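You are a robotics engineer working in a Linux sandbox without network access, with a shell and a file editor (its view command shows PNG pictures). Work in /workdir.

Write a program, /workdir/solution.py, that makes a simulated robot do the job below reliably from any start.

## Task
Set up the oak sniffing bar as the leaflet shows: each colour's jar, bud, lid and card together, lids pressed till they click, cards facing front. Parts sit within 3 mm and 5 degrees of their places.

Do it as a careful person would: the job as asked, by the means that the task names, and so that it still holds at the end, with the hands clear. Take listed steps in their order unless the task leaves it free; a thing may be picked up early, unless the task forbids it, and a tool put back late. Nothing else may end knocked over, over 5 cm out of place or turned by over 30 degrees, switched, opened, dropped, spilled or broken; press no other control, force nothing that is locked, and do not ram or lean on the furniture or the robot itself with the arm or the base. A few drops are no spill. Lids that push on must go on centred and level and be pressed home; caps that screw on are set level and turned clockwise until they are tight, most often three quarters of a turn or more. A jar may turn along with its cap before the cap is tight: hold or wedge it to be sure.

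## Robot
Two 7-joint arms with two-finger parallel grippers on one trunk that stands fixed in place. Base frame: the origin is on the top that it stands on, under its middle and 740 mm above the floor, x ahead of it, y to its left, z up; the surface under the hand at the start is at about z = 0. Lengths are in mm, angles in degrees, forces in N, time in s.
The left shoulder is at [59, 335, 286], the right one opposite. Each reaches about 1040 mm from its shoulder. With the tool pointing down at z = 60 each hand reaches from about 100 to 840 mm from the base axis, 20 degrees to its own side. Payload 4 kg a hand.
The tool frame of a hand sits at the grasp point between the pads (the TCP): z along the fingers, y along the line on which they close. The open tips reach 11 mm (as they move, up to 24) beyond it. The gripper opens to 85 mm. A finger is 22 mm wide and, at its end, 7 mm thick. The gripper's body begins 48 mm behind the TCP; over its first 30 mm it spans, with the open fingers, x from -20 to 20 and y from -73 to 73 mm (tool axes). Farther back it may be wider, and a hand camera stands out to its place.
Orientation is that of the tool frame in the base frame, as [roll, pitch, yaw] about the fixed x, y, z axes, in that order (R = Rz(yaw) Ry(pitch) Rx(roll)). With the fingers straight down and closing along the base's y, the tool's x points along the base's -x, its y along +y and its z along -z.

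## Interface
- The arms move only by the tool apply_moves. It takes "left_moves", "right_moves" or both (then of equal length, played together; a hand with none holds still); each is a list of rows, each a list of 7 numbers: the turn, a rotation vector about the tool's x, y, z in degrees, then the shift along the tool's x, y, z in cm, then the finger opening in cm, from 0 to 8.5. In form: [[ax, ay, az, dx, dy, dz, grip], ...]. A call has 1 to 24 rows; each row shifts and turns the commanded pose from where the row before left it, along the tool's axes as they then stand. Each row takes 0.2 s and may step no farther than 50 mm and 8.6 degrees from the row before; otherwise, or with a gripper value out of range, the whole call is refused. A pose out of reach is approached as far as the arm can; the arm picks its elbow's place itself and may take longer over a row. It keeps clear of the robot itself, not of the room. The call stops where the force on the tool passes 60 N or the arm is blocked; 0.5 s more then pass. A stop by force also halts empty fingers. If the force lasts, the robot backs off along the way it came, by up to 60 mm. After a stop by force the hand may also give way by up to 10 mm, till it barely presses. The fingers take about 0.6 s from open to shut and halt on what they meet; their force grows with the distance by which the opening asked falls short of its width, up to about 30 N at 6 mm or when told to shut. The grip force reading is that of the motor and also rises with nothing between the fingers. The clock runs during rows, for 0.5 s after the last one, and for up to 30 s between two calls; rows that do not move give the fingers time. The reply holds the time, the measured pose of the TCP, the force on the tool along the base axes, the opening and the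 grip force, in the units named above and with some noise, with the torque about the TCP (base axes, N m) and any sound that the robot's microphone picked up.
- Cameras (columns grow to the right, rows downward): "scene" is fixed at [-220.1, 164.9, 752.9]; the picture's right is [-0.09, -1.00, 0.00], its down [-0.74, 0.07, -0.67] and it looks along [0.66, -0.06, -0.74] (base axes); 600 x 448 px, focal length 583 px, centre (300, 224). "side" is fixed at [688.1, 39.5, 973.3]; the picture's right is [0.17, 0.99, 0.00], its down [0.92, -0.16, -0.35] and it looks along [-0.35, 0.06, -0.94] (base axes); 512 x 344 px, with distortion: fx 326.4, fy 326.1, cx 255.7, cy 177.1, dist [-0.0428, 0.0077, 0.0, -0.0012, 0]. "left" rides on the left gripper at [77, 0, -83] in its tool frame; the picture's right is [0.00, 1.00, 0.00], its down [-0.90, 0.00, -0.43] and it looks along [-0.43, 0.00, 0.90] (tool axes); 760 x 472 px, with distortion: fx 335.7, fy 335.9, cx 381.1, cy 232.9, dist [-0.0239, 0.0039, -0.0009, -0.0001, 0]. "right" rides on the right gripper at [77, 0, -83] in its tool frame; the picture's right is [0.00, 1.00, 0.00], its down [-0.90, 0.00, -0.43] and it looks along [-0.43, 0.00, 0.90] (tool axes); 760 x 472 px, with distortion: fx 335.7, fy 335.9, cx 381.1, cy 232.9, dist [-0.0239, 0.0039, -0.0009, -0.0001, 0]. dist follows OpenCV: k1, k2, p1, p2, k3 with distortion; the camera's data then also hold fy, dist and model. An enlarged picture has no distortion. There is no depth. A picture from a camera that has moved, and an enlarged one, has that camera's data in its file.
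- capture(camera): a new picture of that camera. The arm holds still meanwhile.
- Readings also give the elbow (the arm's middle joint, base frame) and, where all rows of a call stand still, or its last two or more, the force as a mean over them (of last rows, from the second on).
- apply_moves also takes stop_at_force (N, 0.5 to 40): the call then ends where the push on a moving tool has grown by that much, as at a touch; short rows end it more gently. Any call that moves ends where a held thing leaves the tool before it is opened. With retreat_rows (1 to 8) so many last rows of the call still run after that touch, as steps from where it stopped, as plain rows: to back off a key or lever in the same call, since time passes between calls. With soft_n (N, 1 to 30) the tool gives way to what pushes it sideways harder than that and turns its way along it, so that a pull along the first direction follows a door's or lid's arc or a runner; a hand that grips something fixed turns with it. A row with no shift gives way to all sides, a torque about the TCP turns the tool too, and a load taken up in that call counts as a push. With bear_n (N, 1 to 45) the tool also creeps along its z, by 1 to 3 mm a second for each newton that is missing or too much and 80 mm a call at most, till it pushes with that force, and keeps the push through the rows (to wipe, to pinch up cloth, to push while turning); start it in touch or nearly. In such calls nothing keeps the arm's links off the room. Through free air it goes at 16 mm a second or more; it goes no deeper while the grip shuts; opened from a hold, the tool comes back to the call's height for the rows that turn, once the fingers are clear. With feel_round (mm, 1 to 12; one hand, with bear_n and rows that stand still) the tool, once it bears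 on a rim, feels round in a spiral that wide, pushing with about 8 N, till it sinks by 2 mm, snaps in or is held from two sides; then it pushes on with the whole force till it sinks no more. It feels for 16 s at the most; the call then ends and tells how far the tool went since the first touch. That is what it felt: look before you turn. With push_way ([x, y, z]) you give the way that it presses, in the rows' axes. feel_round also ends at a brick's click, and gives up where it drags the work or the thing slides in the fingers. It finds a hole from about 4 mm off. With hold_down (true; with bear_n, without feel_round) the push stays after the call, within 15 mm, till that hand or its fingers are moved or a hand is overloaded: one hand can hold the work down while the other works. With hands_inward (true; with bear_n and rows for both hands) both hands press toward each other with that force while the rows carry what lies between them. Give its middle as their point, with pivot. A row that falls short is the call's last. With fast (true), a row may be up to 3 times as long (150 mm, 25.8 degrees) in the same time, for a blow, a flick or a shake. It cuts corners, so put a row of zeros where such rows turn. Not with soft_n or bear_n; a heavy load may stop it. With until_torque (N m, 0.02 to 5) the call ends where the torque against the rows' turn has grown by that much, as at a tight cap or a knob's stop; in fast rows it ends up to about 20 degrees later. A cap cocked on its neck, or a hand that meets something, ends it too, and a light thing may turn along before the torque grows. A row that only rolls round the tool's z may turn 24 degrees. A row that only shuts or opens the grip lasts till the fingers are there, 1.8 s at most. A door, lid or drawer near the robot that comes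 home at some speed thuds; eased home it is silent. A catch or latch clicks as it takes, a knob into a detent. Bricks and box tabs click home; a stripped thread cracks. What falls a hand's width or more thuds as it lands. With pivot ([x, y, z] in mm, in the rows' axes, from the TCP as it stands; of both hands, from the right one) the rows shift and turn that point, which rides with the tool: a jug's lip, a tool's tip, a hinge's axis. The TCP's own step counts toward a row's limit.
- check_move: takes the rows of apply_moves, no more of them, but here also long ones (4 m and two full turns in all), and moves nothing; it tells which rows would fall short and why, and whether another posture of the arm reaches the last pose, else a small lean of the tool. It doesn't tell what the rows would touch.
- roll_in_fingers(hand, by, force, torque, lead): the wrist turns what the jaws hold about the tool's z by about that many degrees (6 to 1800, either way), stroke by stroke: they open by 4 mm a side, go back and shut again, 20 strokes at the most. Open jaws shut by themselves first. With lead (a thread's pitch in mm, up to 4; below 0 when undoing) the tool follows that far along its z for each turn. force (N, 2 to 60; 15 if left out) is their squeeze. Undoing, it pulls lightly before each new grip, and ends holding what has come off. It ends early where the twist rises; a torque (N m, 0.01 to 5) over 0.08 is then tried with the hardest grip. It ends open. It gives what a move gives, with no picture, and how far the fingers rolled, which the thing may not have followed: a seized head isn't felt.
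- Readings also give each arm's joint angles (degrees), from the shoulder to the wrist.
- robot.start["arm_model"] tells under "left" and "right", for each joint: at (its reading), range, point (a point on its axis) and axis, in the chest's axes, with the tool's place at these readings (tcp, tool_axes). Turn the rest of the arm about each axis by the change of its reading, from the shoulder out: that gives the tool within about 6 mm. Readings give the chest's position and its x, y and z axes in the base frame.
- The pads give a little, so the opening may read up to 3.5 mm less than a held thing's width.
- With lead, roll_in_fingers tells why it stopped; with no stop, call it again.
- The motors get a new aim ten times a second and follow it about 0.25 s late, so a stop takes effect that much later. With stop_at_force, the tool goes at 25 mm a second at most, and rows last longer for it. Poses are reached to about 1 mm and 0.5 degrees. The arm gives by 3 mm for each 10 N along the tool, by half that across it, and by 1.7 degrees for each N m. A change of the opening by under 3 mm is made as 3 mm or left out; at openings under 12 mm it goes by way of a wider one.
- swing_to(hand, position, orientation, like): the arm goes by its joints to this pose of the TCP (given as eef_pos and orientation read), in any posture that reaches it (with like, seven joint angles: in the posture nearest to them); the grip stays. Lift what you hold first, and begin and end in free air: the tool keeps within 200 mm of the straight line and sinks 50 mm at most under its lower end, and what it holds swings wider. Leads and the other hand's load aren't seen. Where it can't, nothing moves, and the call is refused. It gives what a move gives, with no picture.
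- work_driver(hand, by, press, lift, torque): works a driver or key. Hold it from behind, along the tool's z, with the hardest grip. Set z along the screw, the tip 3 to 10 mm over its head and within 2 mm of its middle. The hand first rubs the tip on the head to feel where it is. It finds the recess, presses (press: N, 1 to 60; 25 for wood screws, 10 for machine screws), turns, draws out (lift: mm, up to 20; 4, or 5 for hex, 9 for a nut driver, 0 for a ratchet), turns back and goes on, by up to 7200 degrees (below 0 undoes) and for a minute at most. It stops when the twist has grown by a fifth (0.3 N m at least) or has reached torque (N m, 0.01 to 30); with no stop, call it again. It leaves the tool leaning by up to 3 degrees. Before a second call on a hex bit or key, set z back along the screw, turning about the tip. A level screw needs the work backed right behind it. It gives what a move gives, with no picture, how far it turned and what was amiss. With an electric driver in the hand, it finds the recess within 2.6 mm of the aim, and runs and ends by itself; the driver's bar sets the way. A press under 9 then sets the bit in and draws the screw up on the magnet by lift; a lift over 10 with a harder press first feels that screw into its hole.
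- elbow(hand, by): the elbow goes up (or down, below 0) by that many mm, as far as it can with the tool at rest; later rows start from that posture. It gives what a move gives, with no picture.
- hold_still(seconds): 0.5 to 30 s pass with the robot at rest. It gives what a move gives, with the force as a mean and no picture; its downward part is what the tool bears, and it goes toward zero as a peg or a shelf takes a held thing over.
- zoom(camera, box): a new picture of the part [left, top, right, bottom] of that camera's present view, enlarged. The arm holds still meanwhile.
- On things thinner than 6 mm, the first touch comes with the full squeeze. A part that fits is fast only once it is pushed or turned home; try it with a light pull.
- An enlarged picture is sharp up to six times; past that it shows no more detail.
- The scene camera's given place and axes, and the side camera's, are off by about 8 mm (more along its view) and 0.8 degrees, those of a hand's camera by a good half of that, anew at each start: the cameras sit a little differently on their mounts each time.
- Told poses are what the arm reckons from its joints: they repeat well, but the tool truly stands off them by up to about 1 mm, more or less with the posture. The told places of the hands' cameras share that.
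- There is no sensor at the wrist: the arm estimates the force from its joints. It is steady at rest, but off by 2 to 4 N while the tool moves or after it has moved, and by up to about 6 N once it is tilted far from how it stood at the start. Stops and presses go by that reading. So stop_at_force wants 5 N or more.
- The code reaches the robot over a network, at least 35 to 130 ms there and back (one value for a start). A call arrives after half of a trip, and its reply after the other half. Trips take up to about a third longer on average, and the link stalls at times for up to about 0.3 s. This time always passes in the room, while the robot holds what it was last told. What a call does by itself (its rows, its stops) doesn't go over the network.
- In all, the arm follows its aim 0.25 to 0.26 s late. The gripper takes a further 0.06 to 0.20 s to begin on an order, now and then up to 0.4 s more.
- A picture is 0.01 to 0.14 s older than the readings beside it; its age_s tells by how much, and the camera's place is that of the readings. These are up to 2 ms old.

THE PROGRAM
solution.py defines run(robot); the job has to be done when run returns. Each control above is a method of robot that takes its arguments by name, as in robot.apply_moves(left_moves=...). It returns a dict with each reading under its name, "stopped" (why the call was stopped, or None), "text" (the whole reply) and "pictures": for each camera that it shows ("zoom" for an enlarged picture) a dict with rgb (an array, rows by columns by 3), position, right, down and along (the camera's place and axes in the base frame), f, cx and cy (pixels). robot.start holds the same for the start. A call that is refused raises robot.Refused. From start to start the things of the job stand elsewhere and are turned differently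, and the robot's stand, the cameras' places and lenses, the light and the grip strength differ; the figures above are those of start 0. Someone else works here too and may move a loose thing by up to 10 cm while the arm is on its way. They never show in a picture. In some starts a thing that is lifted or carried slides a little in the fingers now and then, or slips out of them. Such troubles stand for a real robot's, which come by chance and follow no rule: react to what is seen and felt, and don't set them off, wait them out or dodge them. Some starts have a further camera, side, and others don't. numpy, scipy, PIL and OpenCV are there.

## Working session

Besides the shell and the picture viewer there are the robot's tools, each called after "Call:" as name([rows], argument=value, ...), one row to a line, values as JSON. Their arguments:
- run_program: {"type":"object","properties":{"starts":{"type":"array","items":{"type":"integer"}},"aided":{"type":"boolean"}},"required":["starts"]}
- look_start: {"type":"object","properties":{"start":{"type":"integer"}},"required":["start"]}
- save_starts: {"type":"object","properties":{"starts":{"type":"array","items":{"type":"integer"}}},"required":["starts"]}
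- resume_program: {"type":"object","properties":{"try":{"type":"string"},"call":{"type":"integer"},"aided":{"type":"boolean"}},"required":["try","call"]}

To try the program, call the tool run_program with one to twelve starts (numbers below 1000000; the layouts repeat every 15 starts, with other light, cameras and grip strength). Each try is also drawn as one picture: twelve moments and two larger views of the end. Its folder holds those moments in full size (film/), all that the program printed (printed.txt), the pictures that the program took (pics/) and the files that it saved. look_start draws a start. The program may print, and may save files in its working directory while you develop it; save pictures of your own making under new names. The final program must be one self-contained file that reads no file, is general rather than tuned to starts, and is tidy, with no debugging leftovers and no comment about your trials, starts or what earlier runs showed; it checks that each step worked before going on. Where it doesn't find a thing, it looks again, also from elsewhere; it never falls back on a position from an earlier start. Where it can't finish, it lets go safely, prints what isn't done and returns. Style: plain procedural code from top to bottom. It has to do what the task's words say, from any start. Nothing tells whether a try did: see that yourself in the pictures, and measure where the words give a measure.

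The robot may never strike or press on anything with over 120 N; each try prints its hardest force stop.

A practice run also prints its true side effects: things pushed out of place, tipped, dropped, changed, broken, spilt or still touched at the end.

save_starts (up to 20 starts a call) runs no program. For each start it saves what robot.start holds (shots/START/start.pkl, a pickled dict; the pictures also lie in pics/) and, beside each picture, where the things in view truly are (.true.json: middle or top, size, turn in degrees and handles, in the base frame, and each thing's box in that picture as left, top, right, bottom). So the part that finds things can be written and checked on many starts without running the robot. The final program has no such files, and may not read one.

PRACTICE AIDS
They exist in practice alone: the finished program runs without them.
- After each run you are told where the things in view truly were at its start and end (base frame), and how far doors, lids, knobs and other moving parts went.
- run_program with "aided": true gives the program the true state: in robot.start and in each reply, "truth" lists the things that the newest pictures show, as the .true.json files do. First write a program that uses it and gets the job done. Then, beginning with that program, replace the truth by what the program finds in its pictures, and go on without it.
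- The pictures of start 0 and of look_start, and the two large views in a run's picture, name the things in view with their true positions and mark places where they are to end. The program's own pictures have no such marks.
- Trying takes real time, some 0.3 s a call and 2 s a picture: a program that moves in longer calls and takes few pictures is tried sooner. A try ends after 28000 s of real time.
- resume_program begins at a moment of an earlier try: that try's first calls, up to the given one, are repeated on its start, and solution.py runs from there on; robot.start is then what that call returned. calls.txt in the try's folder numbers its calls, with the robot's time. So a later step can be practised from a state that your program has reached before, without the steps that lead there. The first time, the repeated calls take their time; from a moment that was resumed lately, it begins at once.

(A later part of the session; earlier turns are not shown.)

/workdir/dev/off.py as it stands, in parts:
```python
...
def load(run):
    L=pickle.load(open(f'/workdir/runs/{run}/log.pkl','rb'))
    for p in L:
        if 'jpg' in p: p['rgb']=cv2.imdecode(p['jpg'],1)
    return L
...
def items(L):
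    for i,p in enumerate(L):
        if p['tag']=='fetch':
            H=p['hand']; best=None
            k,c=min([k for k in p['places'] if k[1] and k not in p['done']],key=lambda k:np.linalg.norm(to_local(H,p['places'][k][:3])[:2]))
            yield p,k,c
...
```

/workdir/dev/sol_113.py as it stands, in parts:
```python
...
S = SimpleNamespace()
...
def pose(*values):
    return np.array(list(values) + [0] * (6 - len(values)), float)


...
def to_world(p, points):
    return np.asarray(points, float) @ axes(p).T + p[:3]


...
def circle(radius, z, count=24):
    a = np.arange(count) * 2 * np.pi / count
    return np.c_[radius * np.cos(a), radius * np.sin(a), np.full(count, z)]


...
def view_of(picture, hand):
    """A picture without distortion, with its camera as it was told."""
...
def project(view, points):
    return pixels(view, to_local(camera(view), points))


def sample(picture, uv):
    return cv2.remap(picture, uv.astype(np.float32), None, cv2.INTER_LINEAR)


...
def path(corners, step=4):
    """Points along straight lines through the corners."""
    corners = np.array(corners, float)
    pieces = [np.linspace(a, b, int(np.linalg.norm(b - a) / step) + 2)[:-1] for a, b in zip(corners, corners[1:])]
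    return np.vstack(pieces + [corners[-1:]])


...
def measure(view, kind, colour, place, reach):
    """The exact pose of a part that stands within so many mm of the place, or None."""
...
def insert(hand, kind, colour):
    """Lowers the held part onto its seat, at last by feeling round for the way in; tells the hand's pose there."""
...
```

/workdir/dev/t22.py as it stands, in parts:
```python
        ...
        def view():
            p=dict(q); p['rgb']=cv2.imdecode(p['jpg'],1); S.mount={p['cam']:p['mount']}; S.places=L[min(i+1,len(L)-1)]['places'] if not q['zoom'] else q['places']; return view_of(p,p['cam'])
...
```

View /workdir/runs/113_start148/film.png

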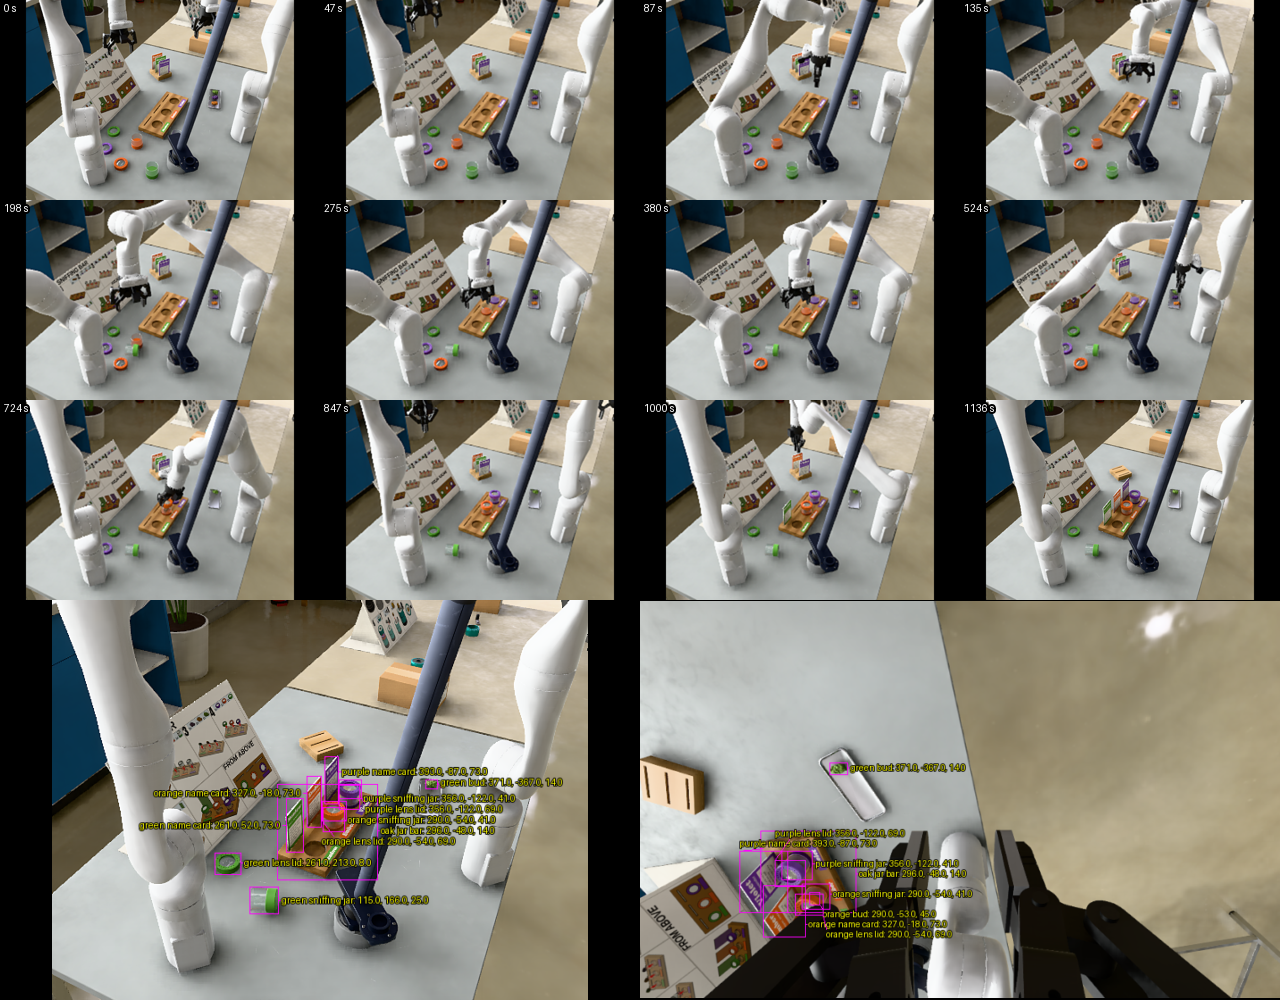

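```bash
cd /workdir; cat dev/p3a_view.py dev/p3b_find.py dev/p3c_fit.py
```

```text
# ---------------------------------------------------------------- pictures

def band(values, low, high, blur):
    return np.clip(np.minimum(values - low, high - values) / (2 * blur) + 0.5, 0, 1)


def balanced(rgb):
    """The picture divided by the colour of its grey surfaces."""
    for limit in (0.3, 0.15, 0.1):
        few = rgb[::4, ::4].reshape(-1, 3)
        value = few.max(1)
        grey = (np.ptp(few, axis=1) < limit * value) & (value > 0.4 * np.percentile(value, 90))
        if grey.any():
            rgb = rgb / np.median(few[grey], axis=0)
    return rgb


def tint_maps(rgb):
    """How much each pixel looks like each of the tints."""
    hue, saturation, value = cv2.split(cv2.cvtColor(rgb, cv2.COLOR_RGB2HSV))
    return np.dstack([band(hue, *hues, 2) * band(saturation, *saturations, 0.07) * band(value, least, 99, 0.04)
                      for hues, saturations, least, _ in TINTS.values()])


def view_of(picture, hand):
    """A picture without distortion, with its camera as it was told."""
    lens = np.array([[picture["f"], 0, picture["cx"] - 0.5], [0, picture.get("fy", picture["f"]), picture["cy"] - 0.5],
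                     [0, 0, 1]])
    rgb = picture["rgb"]
    if "dist" in picture:
        rgb = cv2.undistort(rgb, lens, np.array(picture["dist"]))
    soft = cv2.GaussianBlur(balanced(rgb.astype(np.float32)), (0, 0), 0.8)
    told = pose_of(picture["position"], np.array([picture["right"], picture["down"], picture["along"]]).T)
    return SimpleNamespace(soft=soft, tints=tint_maps(soft), lens=lens, told=told, hand=hand)


def camera(view):
    return compose(view.told, S.mount[view.hand])


def pixels(view, local):
    """Where points of the camera's frame lie in the picture."""
    return local[..., :2] / np.maximum(local[..., 2:], 1) * view.lens[[0, 1], [0, 1]] + view.lens[:2, 2]


def project(view, points):
    return pixels(view, to_local(camera(view), points))


def sample(picture, uv):
    return cv2.remap(picture, uv.astype(np.float32), None, cv2.INTER_LINEAR)


# ---------------------------------------------------------------- finding things

def frame(x, y, z, half_x, half_y, step):
    """Points round a level rectangle."""
    xs, ys = (np.linspace(-half, half, int(2 * half / step) + 2) for half in (half_x, half_y))
    return np.vstack([lattice(xs, (-half_y, half_y), [z]), lattice((-half_x, half_x), ys[1:-1], [z])]) + (x, y, 0)


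def pattern(kind, colour):
    """Groups of points on and round a thing, each with a tint that speaks for it or against it, and a weight."""
    if kind == "bar":
        labels = [(frame(station(c), -49, 27, 31, 6.5, 14), c, 0.17) for c in COLOURS]
        top, around = lattice(np.linspace(-143, 143, 7), (-30, 12, 55), [26]), frame(0, 0, 13, 170, 82, 50)
        return labels + [(top, "oak", 0.5), (around, "oak", -0.5)]
    if kind == "leaflet":
        drawings = np.linspace((-178, 206, 0), (-114, 192, 0), 6), np.linspace((-75, 68, 0), (25, 38, 0), 6)
        paper = lattice(np.linspace(-190, 190, 9), (18, 150), [0]), lattice((-105, 200), (50, 90), [0])
        groups = [(frame(126, 68, 0, 62, 21, 21), "amber", 0.4), (np.vstack(drawings), "amber", 0.4),
                  (lattice((-52, -42), (108, 120), [0]), "green", 0.1),
                  (lattice((14, 26), (80, 92), [0]), "purple", 0.1), (np.vstack(paper), "oak", -1)]
        return [(to_world(LEAFLET_FACE, points), tint, weight) for points, tint, weight in groups]
    if kind == "holder":
        around = frame(0, 0, 13, 62, 66, 20)
        return [(frame(0, 0, 26, 42, 46, 15), "oak", 0.7), (around, "oak", -0.7), (around, "white", 0.3)]
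    if kind == "jar":
        return [(np.vstack([circle(6, 12, 4), circle(20, 12, 12)]), colour, 1), (circle(38, 14), colour, -1)]
    if kind == "lid":
        return [(np.vstack([circle(19, 14, 12), circle(25.5, 14, 12)]), colour, 1),
                (circle(6, 13, 6), colour, -0.5), (circle(35, 9), colour, -0.7)]
    if kind == "bud":
        tint = BUD_TINTS[colour]
        inner, outer = circle(1, 10, 16) * (13.5, 8, 1), circle(1, 10, 24) * (20, 14, 1)
        return [(np.vstack([inner * (0.4, 0.4, 1), inner]), tint, 1), (outer, tint, -0.6),
                (circle(27, 10), tint, -0.4), (circle(30, 10), "oak", -0.3)]
    if kind == "flat":
        heading, text = (lattice(xs, np.linspace(-22, 22, 7), [3]) for xs in ((16, 22, 28, 34), (-36, -22, -8, 4)))
        weights = (0.2, 0.2) if colour == "bright" else (0.5, -0.5)
        return [(frame(0, 0, 3, 55.7, 33.2, 12), colour, 0.6), (frame(0, 0, 3, 60, 37.5, 12), colour, -1),
                (heading, colour, weights[0]), (text, colour, weights[1])]
    return [(lattice(np.linspace(-32, 32, 9), [-1.4], (90, 112)), colour, 0.6),
            (lattice((-32.5, 32.5), [-1.4], np.linspace(70, 110, 5)), colour, 0.4),
            (lattice(np.linspace(-32, 32, 9), [-1.4], [122]), colour, -0.6),
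            (lattice((-39, 39), [-1.4], np.linspace(70, 110, 5)), colour, -0.6)]


def unhidden(view, kind, colour, z):
    """The view's tints, blank where other things lie that could be taken for this one."""
    tints = view.tints.copy()
    ignore = [(kind, colour), ("robot", None)]
    if colour in COLOURS:
        ignore += [(k, c) for k in SEATS for c in COLOURS if c != colour]
    if z > BAR_TOP - 5:
        ignore += [("bar", None), ("holder", None)]
    for middle, half, radius in solids(ignore):
        corners = lattice(*[(-h, h) for h in half])[:, None] + circle(radius + 3, 0, 8)
        outline = project(view, to_world(middle, corners.reshape(-1, 3))).clip(-9000, 9000).astype(np.int32)
        blank = cv2.fillConvexPoly(np.zeros(tints.shape[:2], np.uint8), cv2.convexHull(outline), 1)
        tints[blank > 0] = 0
    return tints


def scores(view, tints, groups, places):
    """How well a pattern at each of many poses agrees with the view; 1 is the best."""
    eye, total = camera(view), 0
    turns = axes(eye).T @ Rotation.from_euler("ZYX", places[:, 3:], degrees=True).as_matrix()
    for points, tint, weight in groups:
        uv = pixels(view, points @ turns.swapaxes(1, 2) + to_local(eye, places[:, None, :3]))
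        total = total + weight * sample(tints[..., list(TINTS).index(tint)], uv).mean(1)
    return total


def locate(view, kind, colour, z, near=(300, 0), reach=680, ruled_out=()):
    """The best score for a thing in the view, away from the places that are ruled out, and its pose there."""
    groups, tints, eye = pattern(kind, colour), unhidden(view, kind, colour, z), camera(view)
    step, turns, _ = SEARCH[kind]
    guesses = []
    for points, tint, _ in groups[:3 if kind == "bar" else 1]:
        rows, columns = np.nonzero(tints[::2, ::2, list(TINTS).index(tint)] > 0.5)
        rays = np.c_[2 * columns, 2 * rows, np.ones(len(rows))] @ np.linalg.inv(view.lens).T @ axes(eye).T
        spots = eye[:3] + rays * (z + points[0, 2] - eye[2]) / np.minimum(rays[:, 2:], -0.01)
        spots = np.unique(np.round(spots[:, :2] / step), axis=0) * step
        for yaw in turns:
            middles = spots - to_world(pose(0, 0, 0, yaw), points[0])[:2]
            guesses.append(np.c_[middles, np.tile((z, yaw, 0, 0), (len(middles), 1))])
    places = np.vstack(guesses)
    places = places[np.linalg.norm(places[:, :2] - near[:2], axis=1) < reach]
    for other in ruled_out:
        places = places[np.linalg.norm(places[:, :2] - other[:2], axis=1) > 100]
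    if kind == "card":
        bearing = np.degrees(np.arctan2(eye[1] - places[:, 1], eye[0] - places[:, 0]))
        places = places[np.abs(wrap(bearing - places[:, 3] + 90)) < 70]
    if not len(places):
        return 0, None
    moves = lattice(*[(-1, 0, 1)] * 3) @ [pose(step), pose(0, step), pose(0, 0, 0, turns.step * (len(turns) > 1))]
    for shrink in (2, 3, 5, 8, 14, 0):
        batches = np.array_split(places, len(places) // 9000 + 1)
        values = np.concatenate([scores(view, tints, groups, batch) for batch in batches])
        places = places[np.argsort(-values)[:40]]
        if shrink:
            places = np.unique((places[:, None] + moves / shrink).reshape(-1, 6), axis=0)
    return values.max(), places[0]


def refine(views, kind, colour, place, spread):
    """The best score for a thing near a place, at any height and tilt, and its pose there."""
    dice, groups, places = np.random.default_rng(0), pattern(kind, colour), place[None]
    for shrink in 0.85 ** np.arange(22):
        places = np.vstack([places, dice.choice(places, 2000) + dice.normal(0, spread, (2000, 6)) * shrink])
        values = np.mean([scores(view, view.tints, groups, places) for view in views], axis=0)
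        places = places[np.argsort(-values)[:25]]
    return values.max(), places[0]


# ---------------------------------------------------------------- measuring by edges

def path(corners, step=4):
    """Points along straight lines through the corners."""
    corners = np.array(corners, float)
    pieces = [np.linspace(a, b, int(np.linalg.norm(b - a) / step) + 2)[:-1] for a, b in zip(corners, corners[1:])]
    return np.vstack(pieces + [corners[-1:]])


def sides(x, y, z, half_x, half_y):
    """The four sides of a level rectangle, anticlockwise from its front."""
    corners = np.array([(-1, -1, 0), (1, -1, 0), (1, 1, 0), (-1, 1, 0)]) * (half_x, half_y, 0) + (x, y, z)
    return [path([a, b]) for a, b in zip(corners, np.roll(corners, -1, 0))]


def arc(radius, z, middle, half):
    a = np.radians(middle + np.linspace(-half, half, int(abs(half) / 3) + 2))
    return np.c_[radius * np.cos(a), radius * np.sin(a), np.full(len(a), z)]


def edges(kind, colour, eye):
    """Lines where a tint ends, for an eye in the thing's frame; seen from above, the tint is on their left."""
    if kind == "bar":
        far = eye[1] > -62, eye[0] < 150, eye[1] < 62, eye[0] > -150
        outline = [(side, "oak") for side, sharp in zip(sides(0, 0, BAR_TOP, 150, 62), far) if sharp]
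        return outline + [(side, c) for c in COLOURS for side in sides(station(c), -49, 26.8, 34, 9)]
    if kind == "flat":
        return [(side, colour) for side in sides(0, 0, 3, 56.8, 34.25)]
    if kind == "card":
        x = 35 if eye[0] > 0 else -35
        front, back = (path([(x, y, 2), (x, y, 115), (-x, y, 115)], 3)[::1 if x * y > 0 else -1] for y in (-1.4, 1.4))
        ends = [path([(end, -0.8, z), (end, 0.8, z)], 0.15)[::end // 35] for end, z in ((x, 0), (x, 115), (-x, 115))]
        return [(line, "white") for line in [front, *ends, back][:5 if eye[1] < 5 else 4]]
    if kind == "bud":
        radii, middle = np.array([16.5, 10, 9.5]), (0, 0, 9.5)
        x, y, z = (eye - middle) / radii
        facing = pose(0, 0, 0, *np.degrees([np.arctan2(y, x), np.arctan2(np.hypot(x, y), z)]))
        return [(to_world(facing, arc(1, 0.1, 0, 180)) * radii + middle, BUD_TINTS[colour])]
    near = np.degrees(np.arctan2(eye[1], eye[0]))
    wall = np.degrees(np.arccos(28 / max(np.hypot(*eye[:2]), 30))) - 3
    if kind == "jar":
        return [(arc(24.8, 1.5, near, wall), colour), (arc(23.9, 19.7, near + 180, 75), colour),
                (arc(22, 52, near, 40), colour)]
    return [(arc(27.8, 0, near, wall), colour), (arc(27.9, 14.2, near + 180, 175 - wall), colour),
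            (arc(17.7, 14.7, near, -60), colour)]


def edge_points(view, place, kind, colour):
    """For each edge: its points in the thing's frame, the outward normals in the picture, and its tint."""
    for line, tint in edges(kind, colour, to_local(place, camera(view)[:3])):
        along = np.diff(project(view, to_world(place, line)), axis=0)
        normals = along[:, ::-1] * (-1, 1) / (np.linalg.norm(along, axis=1, keepdims=True) + 1e-9)
        points = (line[1:] + line[:-1]) / 2
        shown = (to_world(place, points)[:, 2] > BAR_TOP + 3) | (kind != "card")
        if shown.any():
            yield points[shown], normals[shown], tint


def drops(view, uv, normals, tint):
    """How steeply the tint falls off along the normals, and whether it is there on the inner side."""
    fall = (sample(view.soft, uv - normals) - sample(view.soft, uv + normals)) @ TINTS[tint][3]
    within = np.all((uv > 8) & (uv < np.array(view.soft.shape[1::-1]) - 8), axis=-1)
    return np.maximum(fall, 0), within & (sample(view.tints[..., list(TINTS).index(tint)], uv - 2 * normals) > 0.3)


def align(view, kind, colour, place, shifts):
    """The place, shifted by that one of the shifts which lays its edges best on those of the view."""
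    total, eye = 0, camera(view)
    for points, normals, tint in edge_points(view, place, kind, colour):
        uv = pixels(view, to_local(eye, to_world(place, points + shifts[:, None])))
        fall, valid = drops(view, uv, normals, tint)
        total = total + (np.sqrt(np.minimum(fall, 0.5)) * valid).sum(1)
    return compose(place, pose(*shifts[total.argmax()]))


def trace(view, place, kind, colour, reach):
    """Looks across a thing's edges; tells points of them, where they are seen, the normals there, and weights."""
    found, offsets = [], np.arange(-reach - 2, reach + 2.1, 0.5)
    for points, normals, tint in edge_points(view, place, kind, colour):
        uv = project(view, to_world(place, points))
        fall, valid = drops(view, uv[:, None] + offsets[:, None] * normals[:, None], normals[:, None], tint)
        best = (fall * valid * (3 - np.abs(offsets) / reach))[:, 4:-4].argmax(1)[:, None] + np.arange(9)
        fall, valid = np.take_along_axis(fall, best, 1), np.take_along_axis(valid, best, 1)
        peak = np.maximum(fall - fall.max(1, keepdims=True) / 2, 1e-9)
        seen = uv + normals * np.average(offsets[best], axis=1, weights=peak)[:, None]
        found.append(np.c_[points, seen, normals, np.clip(fall[:, 4] / 0.04 - 1, 0, 1) * valid[:, 4]])
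    found = np.vstack(found)
    return np.split(found[found[:, 7] > 0], (3, 5, 7), axis=1)


def fit(views, kind, colour, place, spread, reaches=(5, 3, 2), mount_spread=(0,) * 6):
    """The pose near a place whose edges agree best with the views, and how many points of them agree.

    The spreads tell how far the pose, in its own frame, and the camera's mount may be off.
    """
    spreads = np.r_[spread, mount_spread].astype(float)
    scale, mount = np.diag(spreads)[spreads > 0], S.mount[views[0].hand]

    def moved(values):
        change = values @ scale
        S.mount[views[0].hand] = mount + change[6:]
        return compose(place, change[:6])

    def misses(values):
        now = moved(values)
        return np.concatenate([((project(view, to_world(now, points)) - seen) * normals * weights).sum(1) / reach
                               for view, (points, seen, normals, weights) in zip(views, traces)])

    def costs(values):
        miss = misses(values)
        return np.r_[np.sign(miss) * np.sqrt(np.log1p((5 * miss) ** 2)), values]

    values = np.zeros(len(scale))
    for reach in reaches:
        traces = [trace(view, moved(values), kind, colour, reach) for view in views]
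        values = least_squares(costs, values, ftol=1e-4, max_nfev=20).x
    return moved(values), np.sum(np.abs(misses(values)) < 0.4)
```

```bash
cd /workdir; python3 - <<'E'
import pickle,glob
L=pickle.load(open('runs/111_start78/log.pkl','rb')); print(L[-1]['truth']['oak jar bar'])
for f in sorted(glob.glob('runs/*/log.pkl')):
    try: L=pickle.load(open(f,'rb'))
    except Exception as e: continue
    seen={}
    for p in L:
        if not isinstance(p,dict): continue
        T=p.get('truth') or {}
        if not isinstance(T,dict): continue
        for n,t in T.items():
            if ('jar' in n or 'lid' in n) and t.get('tilt',0)>25: seen.setdefault(n,[]).append((p.get('n'),round(t['tilt']),[round(x) for x in t['centre']]))
    for n,v in seen.items(): print(f,n,len(v),v[0],v[-1])
E
ls runs/113_start148/pics | sed -n 40,70p | paste -sd' '; sed -n 85,110p runs/113_start148/calls.txt | cut -c1-120 | paste -sd'|'
```

```text
{'name': 'oak jar bar', 'centre': [302.0, -53.0, 14.0], 'size': [300.0, 124.0, 27.0], 'yaw': -64.0, 'tilt': 0, 'foot_top_z': [0.0, 27.0]}
runs/022_start1/log.pkl orange lens lid 16 (407, 63, [352, 15, 53]) (477, 90, [381, -129, 28])
080_right.png 083_right.json 083_right.png 087_right.json 087_right.png 090_right.json 090_right.png 094_right.json 094_right.png 098_right.json 098_right.png 102_right.json 102_right.png 104_right.json 104_right.png 116_right.json 116_right.png 119_right.json 119_right.png 122_right.json 122_right.png 127_right.json 127_right.png 130_right.json 130_right.png 133_right.json 133_right.png 138_right.json 138_right.png 141_right.json 141_right.png
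85 160.7 s apply_moves|86 162.5 s apply_moves|87 163.8 s apply_moves|88 164.1 s check_move|89 166.3 s apply_moves|90 167.9 s apply_moves|91 169.3 s apply_moves|92 169.5 s check_move|93 174.8 s apply_moves|94 174.9 s capture|95 175.1 s check_move|96 177.6 s apply_moves|97 177.7 s capture|98 178.6 s check_move|99 181.2 s apply_moves|100 181.4 s capture|101 183.1 s apply_moves|102 183.3 s check_move|103 186.1 s apply_moves|104 186.2 s capture|105 186.5 s check_move|106 188.9 s apply_moves|107 189.0 s capture|108 189.9 s check_move|109 193.0 s apply_moves|110 193.1 s capture
```

```bash
cd /workdir; ls runs/*/log.pkl | wc -l; ls runs/*/log.pkl | tail -30 | paste -sd' '; cat runs/09[5-9]_*/said.txt runs/1*/said.txt 2>/dev/null | grep "^card" | python3 -c "
import sys,numpy as np,collections
D=collections.defaultdict(list)
for l in sys.stdin:
    w=l.split()
    try: r=float(w[3]); x,y,z=map(float,w[4].split(','))
    except: continue
    if abs(r)<30: D[round(r*2)/2].append((x,y,float(w[6][1:])))
for k in sorted(D): a=np.array(D[k]); print(k,len(a),'x rms %.1f y mean %.1f max %d tilt %.1f'%(np.sqrt((a[:,0]**2).mean()),a[:,1].mean(),abs(a[:,1]).max(),a[:,2].mean()))
"; python3 - <<'E'
from PIL import Image
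M=Image.new('RGB',(1520,944))
for i,n in enumerate((94,98,102,104)):
    M.paste(Image.open(f'/workdir/runs/113_start148/pics/{n:03d}_right.png'),(i%2*760,i//2*472))
M.save('/workdir/dev/m1.png')
E
```

```text
165
runs/104_start78/log.pkl runs/105_start3/log.pkl runs/105_start7/log.pkl runs/106_start18/log.pkl runs/106_start24/log.pkl runs/106_start7/log.pkl runs/106_start78/log.pkl runs/107_start18/log.pkl runs/107_start24/log.pkl runs/107_start3/log.pkl runs/107_start78/log.pkl runs/108_start100/log.pkl runs/108_start105/log.pkl runs/108_start18/log.pkl runs/108_start24/log.pkl runs/108_start3/log.pkl runs/108_start78/log.pkl runs/109_start103/log.pkl runs/109_start105/log.pkl runs/109_start3/log.pkl runs/109_start78/log.pkl runs/110_start100/log.pkl runs/111_start100/log.pkl runs/111_start103/log.pkl runs/111_start105/log.pkl runs/111_start110/log.pkl runs/111_start125/log.pkl runs/111_start73/log.pkl runs/111_start78/log.pkl runs/111_start85/log.pklTraceback (most recent call last):
  File "<string>", line 8, in <module>
    if abs(r)<30: D[round(r*2)/2].append((x,y,float(w[6][1:])))
                                              ~~~~~^^^^^^^^^^
ValueError: could not convert string to float: '2survey'
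```

View /workdir/dev/m1.png

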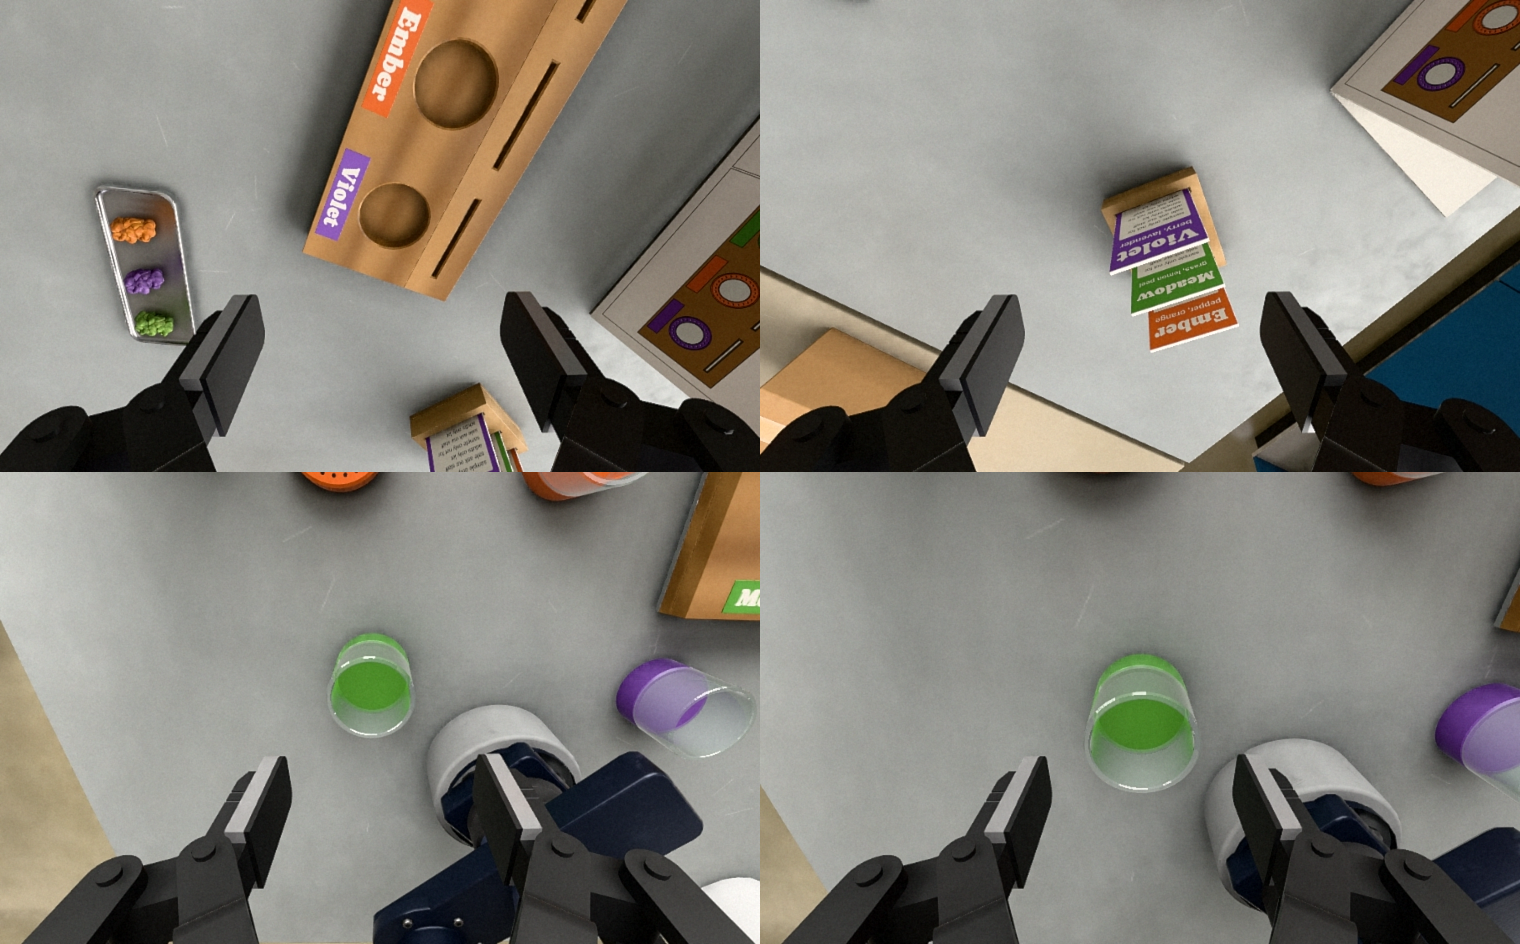

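```bash
cd /workdir; for f in runs/09[5-9]_*/said.txt runs/1*/said.txt; do cat $f; echo; done 2>/dev/null | grep "^card" | python3 -c "
import sys,numpy as np,collections
D=collections.defaultdict(list)
for l in sys.stdin:
    w=l.split()
    try: r=float(w[3]); x,y,z=map(float,w[4].split(','))
    except: continue
    if abs(r)<30: D[round(r*2)/2 if r>0 and r<6 else round(r/4)*4].append((x,y,float(w[6][1:])))
for k in sorted(D): a=np.array(D[k]); print(k,len(a),'x rms %.1f y mean %.1f max %d tilt %.1f'%(np.sqrt((a[:,0]**2).mean()),a[:,1].mean(),abs(a[:,1]).max(),a[:,2].mean()))
"; python3 - <<'E'
from PIL import Image
import pickle,cv2
M=Image.new('RGB',(1520,944))
for i,n in enumerate((116,122)):
    M.paste(Image.open(f'/workdir/runs/113_start148/pics/{n:03d}_right.png'),(i%2*760,i//2*472))
L=pickle.load(open('runs/102_start85/log.pkl','rb'))
print([(p['n'],p['tag']) for p in L if 525<p['n']<660])
P=[p for p in L if 535<p['n']<565 and p['tag'] in('reach_for',)]
for i,p in enumerate(P[:2]):
    M.paste(Image.fromarray(cv2.imdecode(p['jpg'],1)),(i*760,472)); print(p['truth']['purple lens lid'])
M.save('/workdir/dev/m1.png')
E
```

```text
-8 8 x rms 0.8 y mean -4.1 max 5 tilt 5.0
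0 6 x rms 0.8 y mean -0.3 max 1 tilt 0.3
2.0 32 x rms 0.7 y mean 1.1 max 2 tilt 1.0
2.5 46 x rms 0.7 y mean 1.2 max 2 tilt 1.0
3.0 74 x rms 0.6 y mean 1.4 max 3 tilt 1.1
3.5 17 x rms 0.6 y mean 1.6 max 2 tilt 1.9
4.0 17 x rms 0.8 y mean 2.0 max 3 tilt 2.0
5.0 1 x rms 1.0 y mean 2.0 max 2 tilt 3.0
6.0 1 x rms 0.0 y mean 3.0 max 3 tilt 3.0
8 97 x rms 0.6 y mean 4.3 max 5 tilt 5.0Traceback (most recent call last):
  File "<stdin>", line 6, in <module>
FileNotFoundError: [Errno 2] No such file or directory: 'runs/102_start85/log.pkl'
```

View /workdir/dev/m1.png

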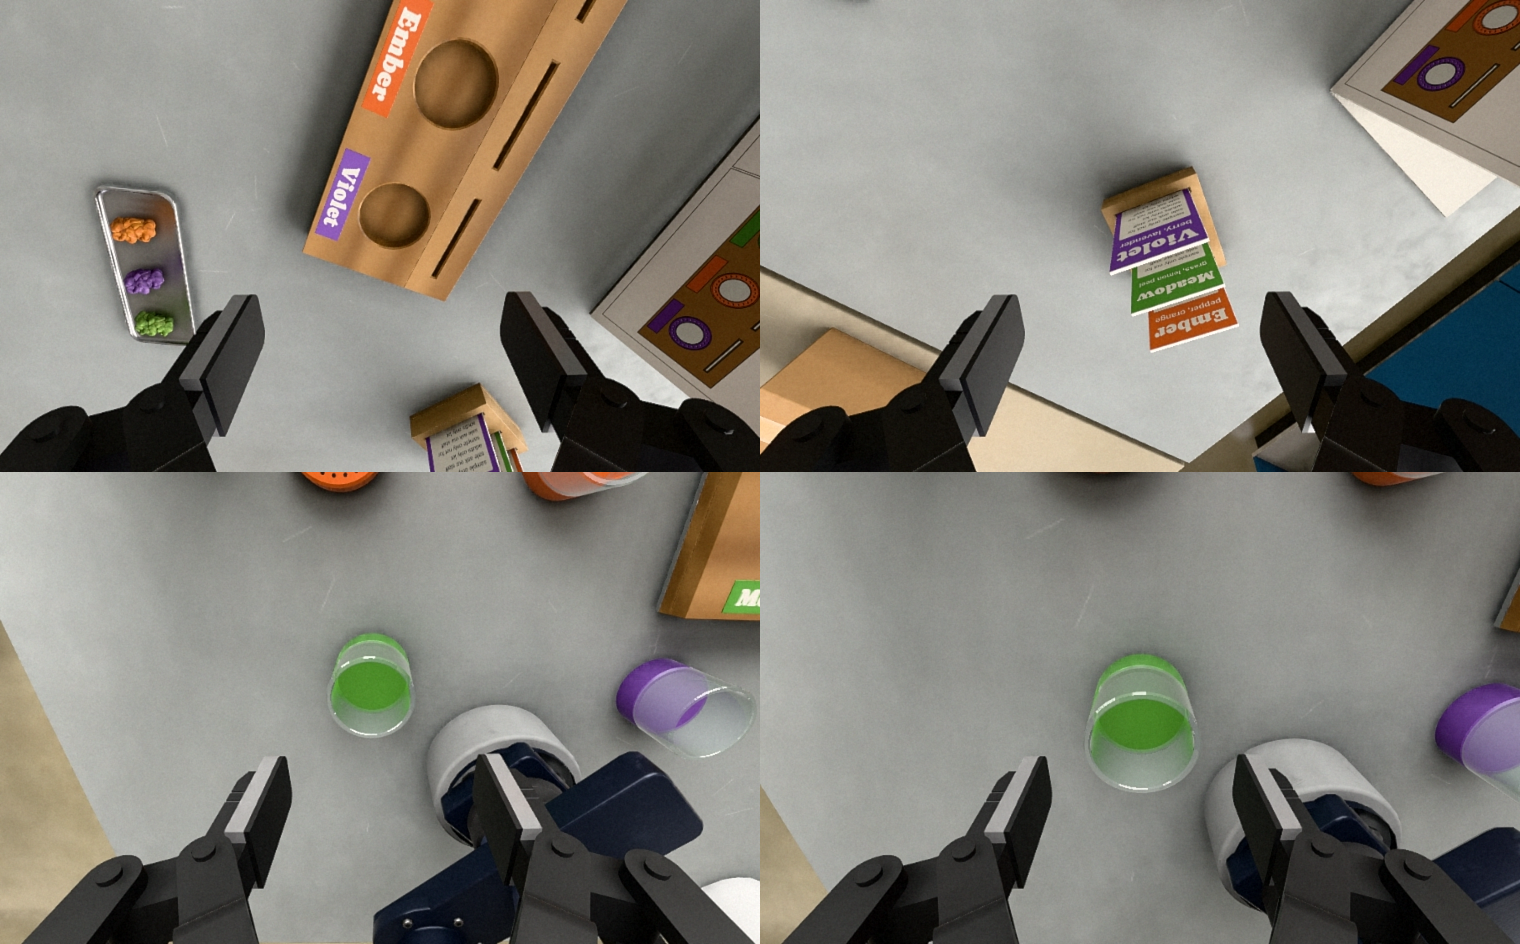

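```bash
cd /workdir; ls runs/102_start85; ls runs/102_start85/pics | grep png | awk -F_ '$1>530 && $1<640' | paste -sd' '; sed -n 530,566p runs/102_start85/trace.txt | grep look | cut -c1-100
```

```text
calls.txt
film.png
printed.txt
said.txt
solution.py
trace.txt

535 approach<look_down<find_again<set_up r [323.4 204.2 263.8 -28.5  -9.9   0.1] gap 18.0/0.0 ask 85
536 follow<approach<look_down<find_again r [324.3 203.5 259.   -0.2  -0.1  -0.2] gap 85.2/0.2 ask 85
537 look<look_down<find_again<set_up r [324.3 203.5 259.   -0.2  -0.1  -0.2] gap 85.2/0.2 ask 85.0 F
538 approach<look_down<find_again<set_up r [324.3 203.5 259.   -0.2  -0.1  -0.2] gap 85.2/0.2 ask 85
539 follow<approach<look_down<find_again r [ 410.8  -30.1  175.7 -161.1    0.3   -0.3] gap 85.2/0.0 
540 follow<approach<look_down<find_again r [ 437.8 -100.9  150.2  150.3   -0.2   -0.3] gap 85.2/0.1 
541 look<look_down<find_again<set_up r [ 437.8 -100.9  150.2  150.3   -0.2   -0.3] gap 85.2/0.1 ask 
545 look<reach_for<fetch<fetch r [243.6 304.4 111.1  -0.2   0.1  -0.1] gap 72.4/0.0 ask 72.0 F[-1.0,
548 look<reach_for<fetch<fetch r [242.  307.1  51.9   0.2  -0.1   0.4] gap 72.4/0.1 ask 72.0 F[-1.3,
556 look<aim<insert<put r [ 436.9 -102.4  136.   179.1    0.     0.1] gap 54.7/30.6 ask 0.0 F[-0.4, 
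562 look<aim<insert<put r [ 438.2 -101.8   96.8  179.1    0.6   -0.2] gap 54.7/30.8 ask 0.0 F[-1.1, 
565 look<aim<insert<put r [ 437.8 -102.1   98.9  179.1    0.6   -0.3] gap 54.7/30.6 ask 0.0 F[-0.2, ls: cannot access 'runs/102_start85/pics': No such file or directory
```

```bash
cd /workdir; python3 - <<'E'
from PIL import Image
M=Image.new('RGB',(1520,472))
for i,n in enumerate((116,122)):
    M.paste(Image.open(f'/workdir/runs/113_start148/pics/{n:03d}_right.png'),(i%2*760,i//2*472))
M.save('/workdir/dev/m2.png')
E
grep -l "left the tool\|slipped out" runs/*/printed.txt | wc -l; grep -h "^Trouble with the .* \(jar\|lid\): \(stopped\|it has slipped\|the hand lost\)" runs/0[6-9]*/printed.txt runs/1*/printed.txt | sed 's/Trouble with the [a-z]* //; s/row [0-9]* ([a-z]* hand)//' | cut -c1-40 | sort | uniq -c; grep -l "Not done" runs/0[7-9]*/printed.txt runs/1*/printed.txt | while read f; do echo $f $(grep "Not done" $f | head -1); done
```

```text
40
      2 jar: it has slipped out of the fingers
      3 jar: stopped in : the held thing left th
      4 jar: the hand lost its load or was stopp
      1 lid: it has slipped out of the fingers
      6 lid: stopped in : the held thing left th
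      2 lid: the hand lost its load or was stopp
runs/072_start18/printed.txt Not done: the green jar is not set in (last trouble: no view shows the cards)
runs/072_start24/printed.txt Not done: the green bud is not set in (last trouble: it slips out of the fingers)
runs/101_start95/printed.txt Not done: the orange bud is not set in
runs/102_start85/printed.txt Not done: the purple lid is not set in
runs/104_start78/printed.txt Not done: the purple bud is not set in
runs/113_start148/printed.txt Not done: the green jar is not set in
```

View /workdir/dev/m2.png

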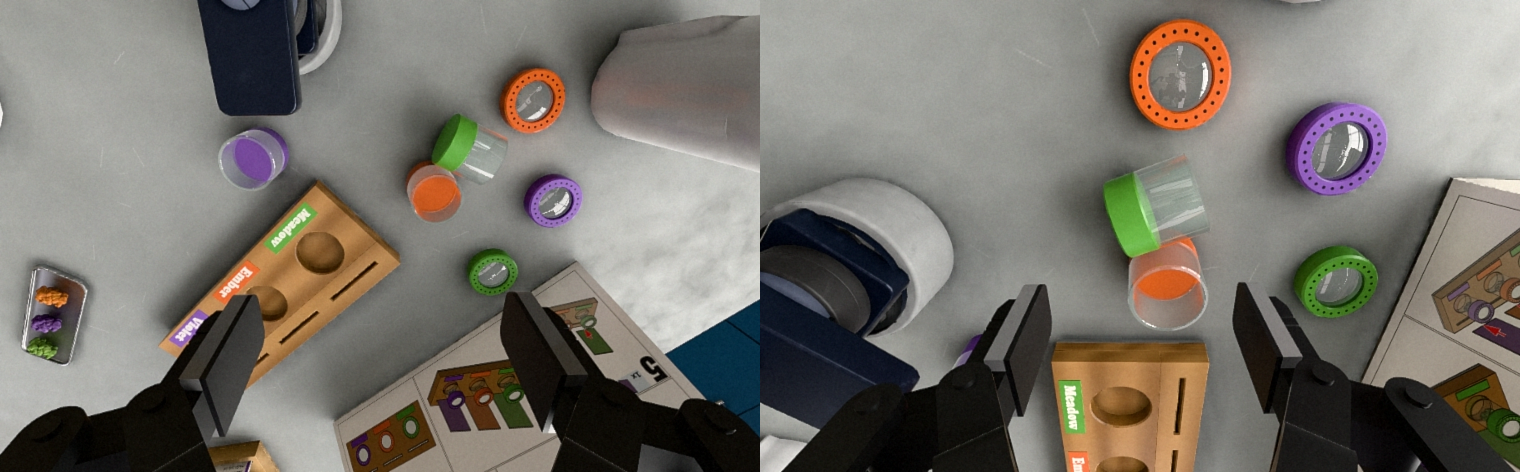

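```bash
cd /workdir; cat > solution.py <<'E'
def run(robot):
    robot.capture(camera="right")
    r=robot.zoom(camera="right", box=[260,130,500,370])
    print([t for t in r['truth'] if 'purple lens' in t['name']])
E
```

```text
(no output)
```

Call:
resume_program(try="102_start85", call=548, aided=true)

```text
start 85: the program ran to its end; ended at 742 s after 2 calls; force stops 0; side effects: none; picture: runs/114_start85/film.png
truly, at the start (base frame, mm): oak jar bar middle [359.0, -45.0, 14.0], turned -31.0 degrees; green sniffing jar middle [-19.0, 131.0, 26.0], turned -64.0 degrees; green bud middle [320.0, -353.0, 14.0], turned 28.0 degrees; green name card middle [573.0, -264.0, 63.0], turned -50.0 degrees; orange sniffing jar middle [157.0, 79.0, 26.0], turned -41.0 degrees; orange bud middle [260.0, -278.0, 14.0], turned 42.0 degrees; orange name card middle [602.0, -239.0, 63.0], turned -50.0 degrees; purple sniffing jar middle [121.0, -120.0, 26.0], turned -25.0 degrees; purple bud middle [290.0, -316.0, 14.0], turned 56.0 degrees; purple name card middle [544.0, -288.0, 63.0], turned -50.0 degrees; green lens lid middle [225.0, 128.0, 8.0], turned -56.0 degrees; orange lens lid middle [69.0, 187.0, 8.0], turned -73.0 degrees; purple lens lid middle [311.0, 246.0, 8.0], turned -66.0 degrees; leaflet middle [555.0, 82.0, 133.0], turned -45.0 degrees; card holder middle [572.0, -264.0, 13.0], turned -50.0 degrees; sample tray middle [290.0, -316.0, 4.0], turned -52.0 degrees
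truly, at the end (base frame, mm): oak jar bar middle [359.0, -45.0, 14.0], turned -31.0 degrees; green sniffing jar middle [272.0, -4.0, 41.0], turned -47.0 degrees; green bud middle [273.0, -4.0, 45.0], turned -30.0 degrees; green name card middle [573.0, -264.0, 63.0], turned -50.0 degrees; orange sniffing jar middle [356.0, -52.0, 41.0], turned -61.0 degrees; orange bud middle [355.0, -52.0, 45.0], turned -30.0 degrees; orange name card middle [602.0, -239.0, 63.0], turned -50.0 degrees; purple sniffing jar middle [438.0, -101.0, 41.0], turned -56.0 degrees; purple bud middle [438.0, -103.0, 45.0], turned -33.0 degrees; purple name card middle [544.0, -288.0, 63.0], turned -50.0 degrees; green lens lid middle [272.0, -4.0, 69.0], turned -42.0 degrees; orange lens lid middle [356.0, -52.0, 69.0], turned -61.0 degrees; purple lens lid middle [242.0, 307.0, 8.0], turned -103.0 degrees; leaflet middle [555.0, 82.0, 133.0], turned -45.0 degrees
[{'name': 'purple lens lid', 'centre': [242.0, 307.0, 8.0], 'size': [56.0, 56.0, 16.0], 'yaw': -103.0, 'tilt': 180, 'foot_top_z': [0.0, 16.0]}]
```

```bash
cd /workdir; ls runs/114_start85/pics | tail -5; python3 - <<'E'
from PIL import Image
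import glob,pickle,cv2
F=sorted(glob.glob('/workdir/runs/114_start85/pics/*.png'))[-2:]
M=Image.new('RGB',(1700,472)); x=0
for f in F:
    im=Image.open(f); im=im.resize((im.width*472//im.height,472)); M.paste(im,(x,0)); x+=im.width
L=pickle.load(open('/workdir/runs/111_start85/log.pkl','rb'))
P=[p for p in L if p['tag']=='reach_for' and abs(p['gap']-72)<1]
M.paste(Image.fromarray(cv2.imdecode(P[-1]['jpg'],1)).crop((260,130,500,370)).resize((472,472)),(x,0))
M.save('/workdir/dev/m2.png')
E
```

```text
597_right.png
598_right.json
598_right.png
600_zoom.json
600_zoom.png
```

View /workdir/dev/m2.png

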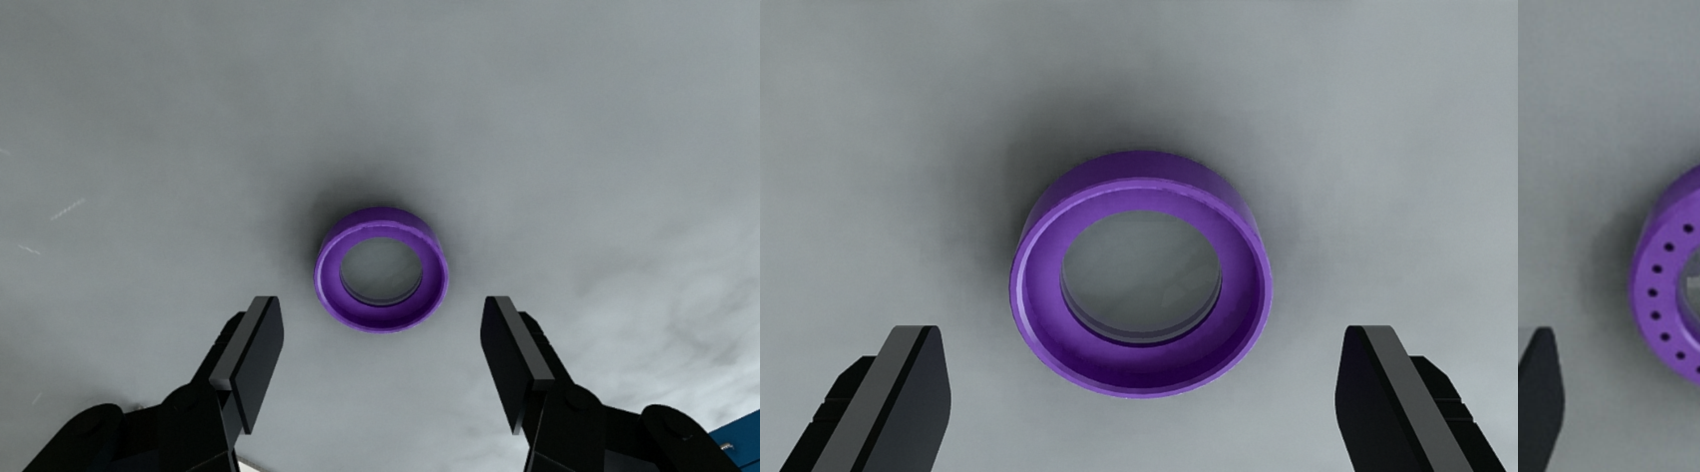

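```bash
cd /workdir; cp dev/sol_113.py solution.py; cat > dev/t35.py <<'E'
import sys,glob,pickle,json; sys.path.insert(0,'/workdir')
from solution import *
from PIL import Image
S.places={}; S.done=set()
def spec(view,place):
    ring=np.log(sample(view.soft,project(view,to_world(place,np.array([circle(r,14.5,240) for r in (21,22,23,24)])))).sum(2)+.05)
    return np.abs(np.fft.rfft(ring,axis=1))/120, ring
def rough(view,place):
    r=spec(view,place)[1]
    return np.abs(r-np.roll(r,6,1)).mean(1).max(), np.abs(np.fft.rfft(r,axis=1))[:,20].max()/120
R=[]
for f in sorted(glob.glob('/workdir/runs/*/log.pkl'))[-110:]:
    try: L=pickle.load(open(f,'rb'))
    except: continue
    for p in L:
        if isinstance(p,dict) and p.get('tag')=='reach_for' and abs(p['gap']-72)<1 and 'jpg' in p:
            p['rgb']=cv2.imdecode(p['jpg'],1); S.mount={p['cam']:p['mount']}; v=view_of(p,p['cam'])
            C=[(np.hypot(*(q-p['hand'])[:2]),c) for (k,c),q in p['places'].items() if k=='lid']
            c=min(C)[1]; pl=measure(v,'lid',c,p['places']['lid',c],14)
            if pl is None: continue
            s=spec(v,pl)[0]
            if len(R)<3: print(s[:,8:].argmax(1)+8,s[:,8:].max(1).round(2))
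            R.append((*rough(v,pl),p['hand'][2],f.split('/')[3],c))
for near in (0,1):
  for k in (0,1):
    Q=sorted([r for r in R if (r[2]<80)==near],key=lambda r:r[k]); print(near,k,len(Q),[(round(float(r[k]),3),r[3],r[4][0]) for r in Q[:4]],np.median([r[k] for r in Q]))
S.mount={'right':pose()}
for f in sorted(glob.glob('/workdir/runs/114_start85/pics/*right.png'))[-3:]:
    p=json.load(open(f[:-3]+'json')); p['rgb']=np.array(Image.open(f).convert('RGB')); v=view_of(p,'right'); pl=measure(v,'lid','purple',pose(242,307),14); print(f,pl is not None and rough(v,pl))
E
python3 dev/t35.py 2>&1 | tail -20
```

```text
[23 24 24 24] [0.04 0.3  0.34 0.09]
[23 23 24 25] [0.07 0.3  0.27 0.15]
[24 24 24 24] [0.04 0.27 0.32 0.08]
Traceback (most recent call last):
  File "/workdir/dev/t35.py", line 16, in <module>
    if isinstance(p,dict) and p.get('tag')=='reach_for' and abs(p['gap']-72)<1 and 'jpg' in p:
                                                                ~^^^^^^^
KeyError: 'gap'
```

```bash
cd /workdir; sed -i "s/abs(p\['gap'\]-72)/abs(p.get('gap',0)-72)/; s/np.roll(r,6,1)/np.roll(r,5,1)/; s/\[:,20\]/[:,23:26]/" dev/t35.py; python3 dev/t35.py 2>&1 | tail -9
```

```text
[23 24 24 24] [0.04 0.3  0.34 0.09]
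[23 23 24 25] [0.07 0.3  0.27 0.15]
[24 24 24 24] [0.04 0.27 0.32 0.08]
0 0 214 [(0.187, '075_start51', 'g'), (0.192, '075_start51', 'p'), (0.195, '075_start51', 'p'), (0.196, '075_start18', 'p')] 0.30126655
0 1 214 [(0.119, '075_start18', 'p'), (0.13, '075_start51', 'g'), (0.132, '075_start51', 'p'), (0.136, '075_start51', 'g')] 0.21718225
1 0 207 [(0.234, '075_start51', 'g'), (0.234, '075_start51', 'g'), (0.237, '075_start18', 'p'), (0.24, '075_start51', 'g')] 0.3426482
1 1 207 [(0.155, '075_start51', 'g'), (0.159, '075_start51', 'g'), (0.164, '075_start51', 'g'), (0.164, '075_start51', 'p')] 0.24094169
/workdir/runs/114_start85/pics/597_right.png False
/workdir/runs/114_start85/pics/598_right.png False
```

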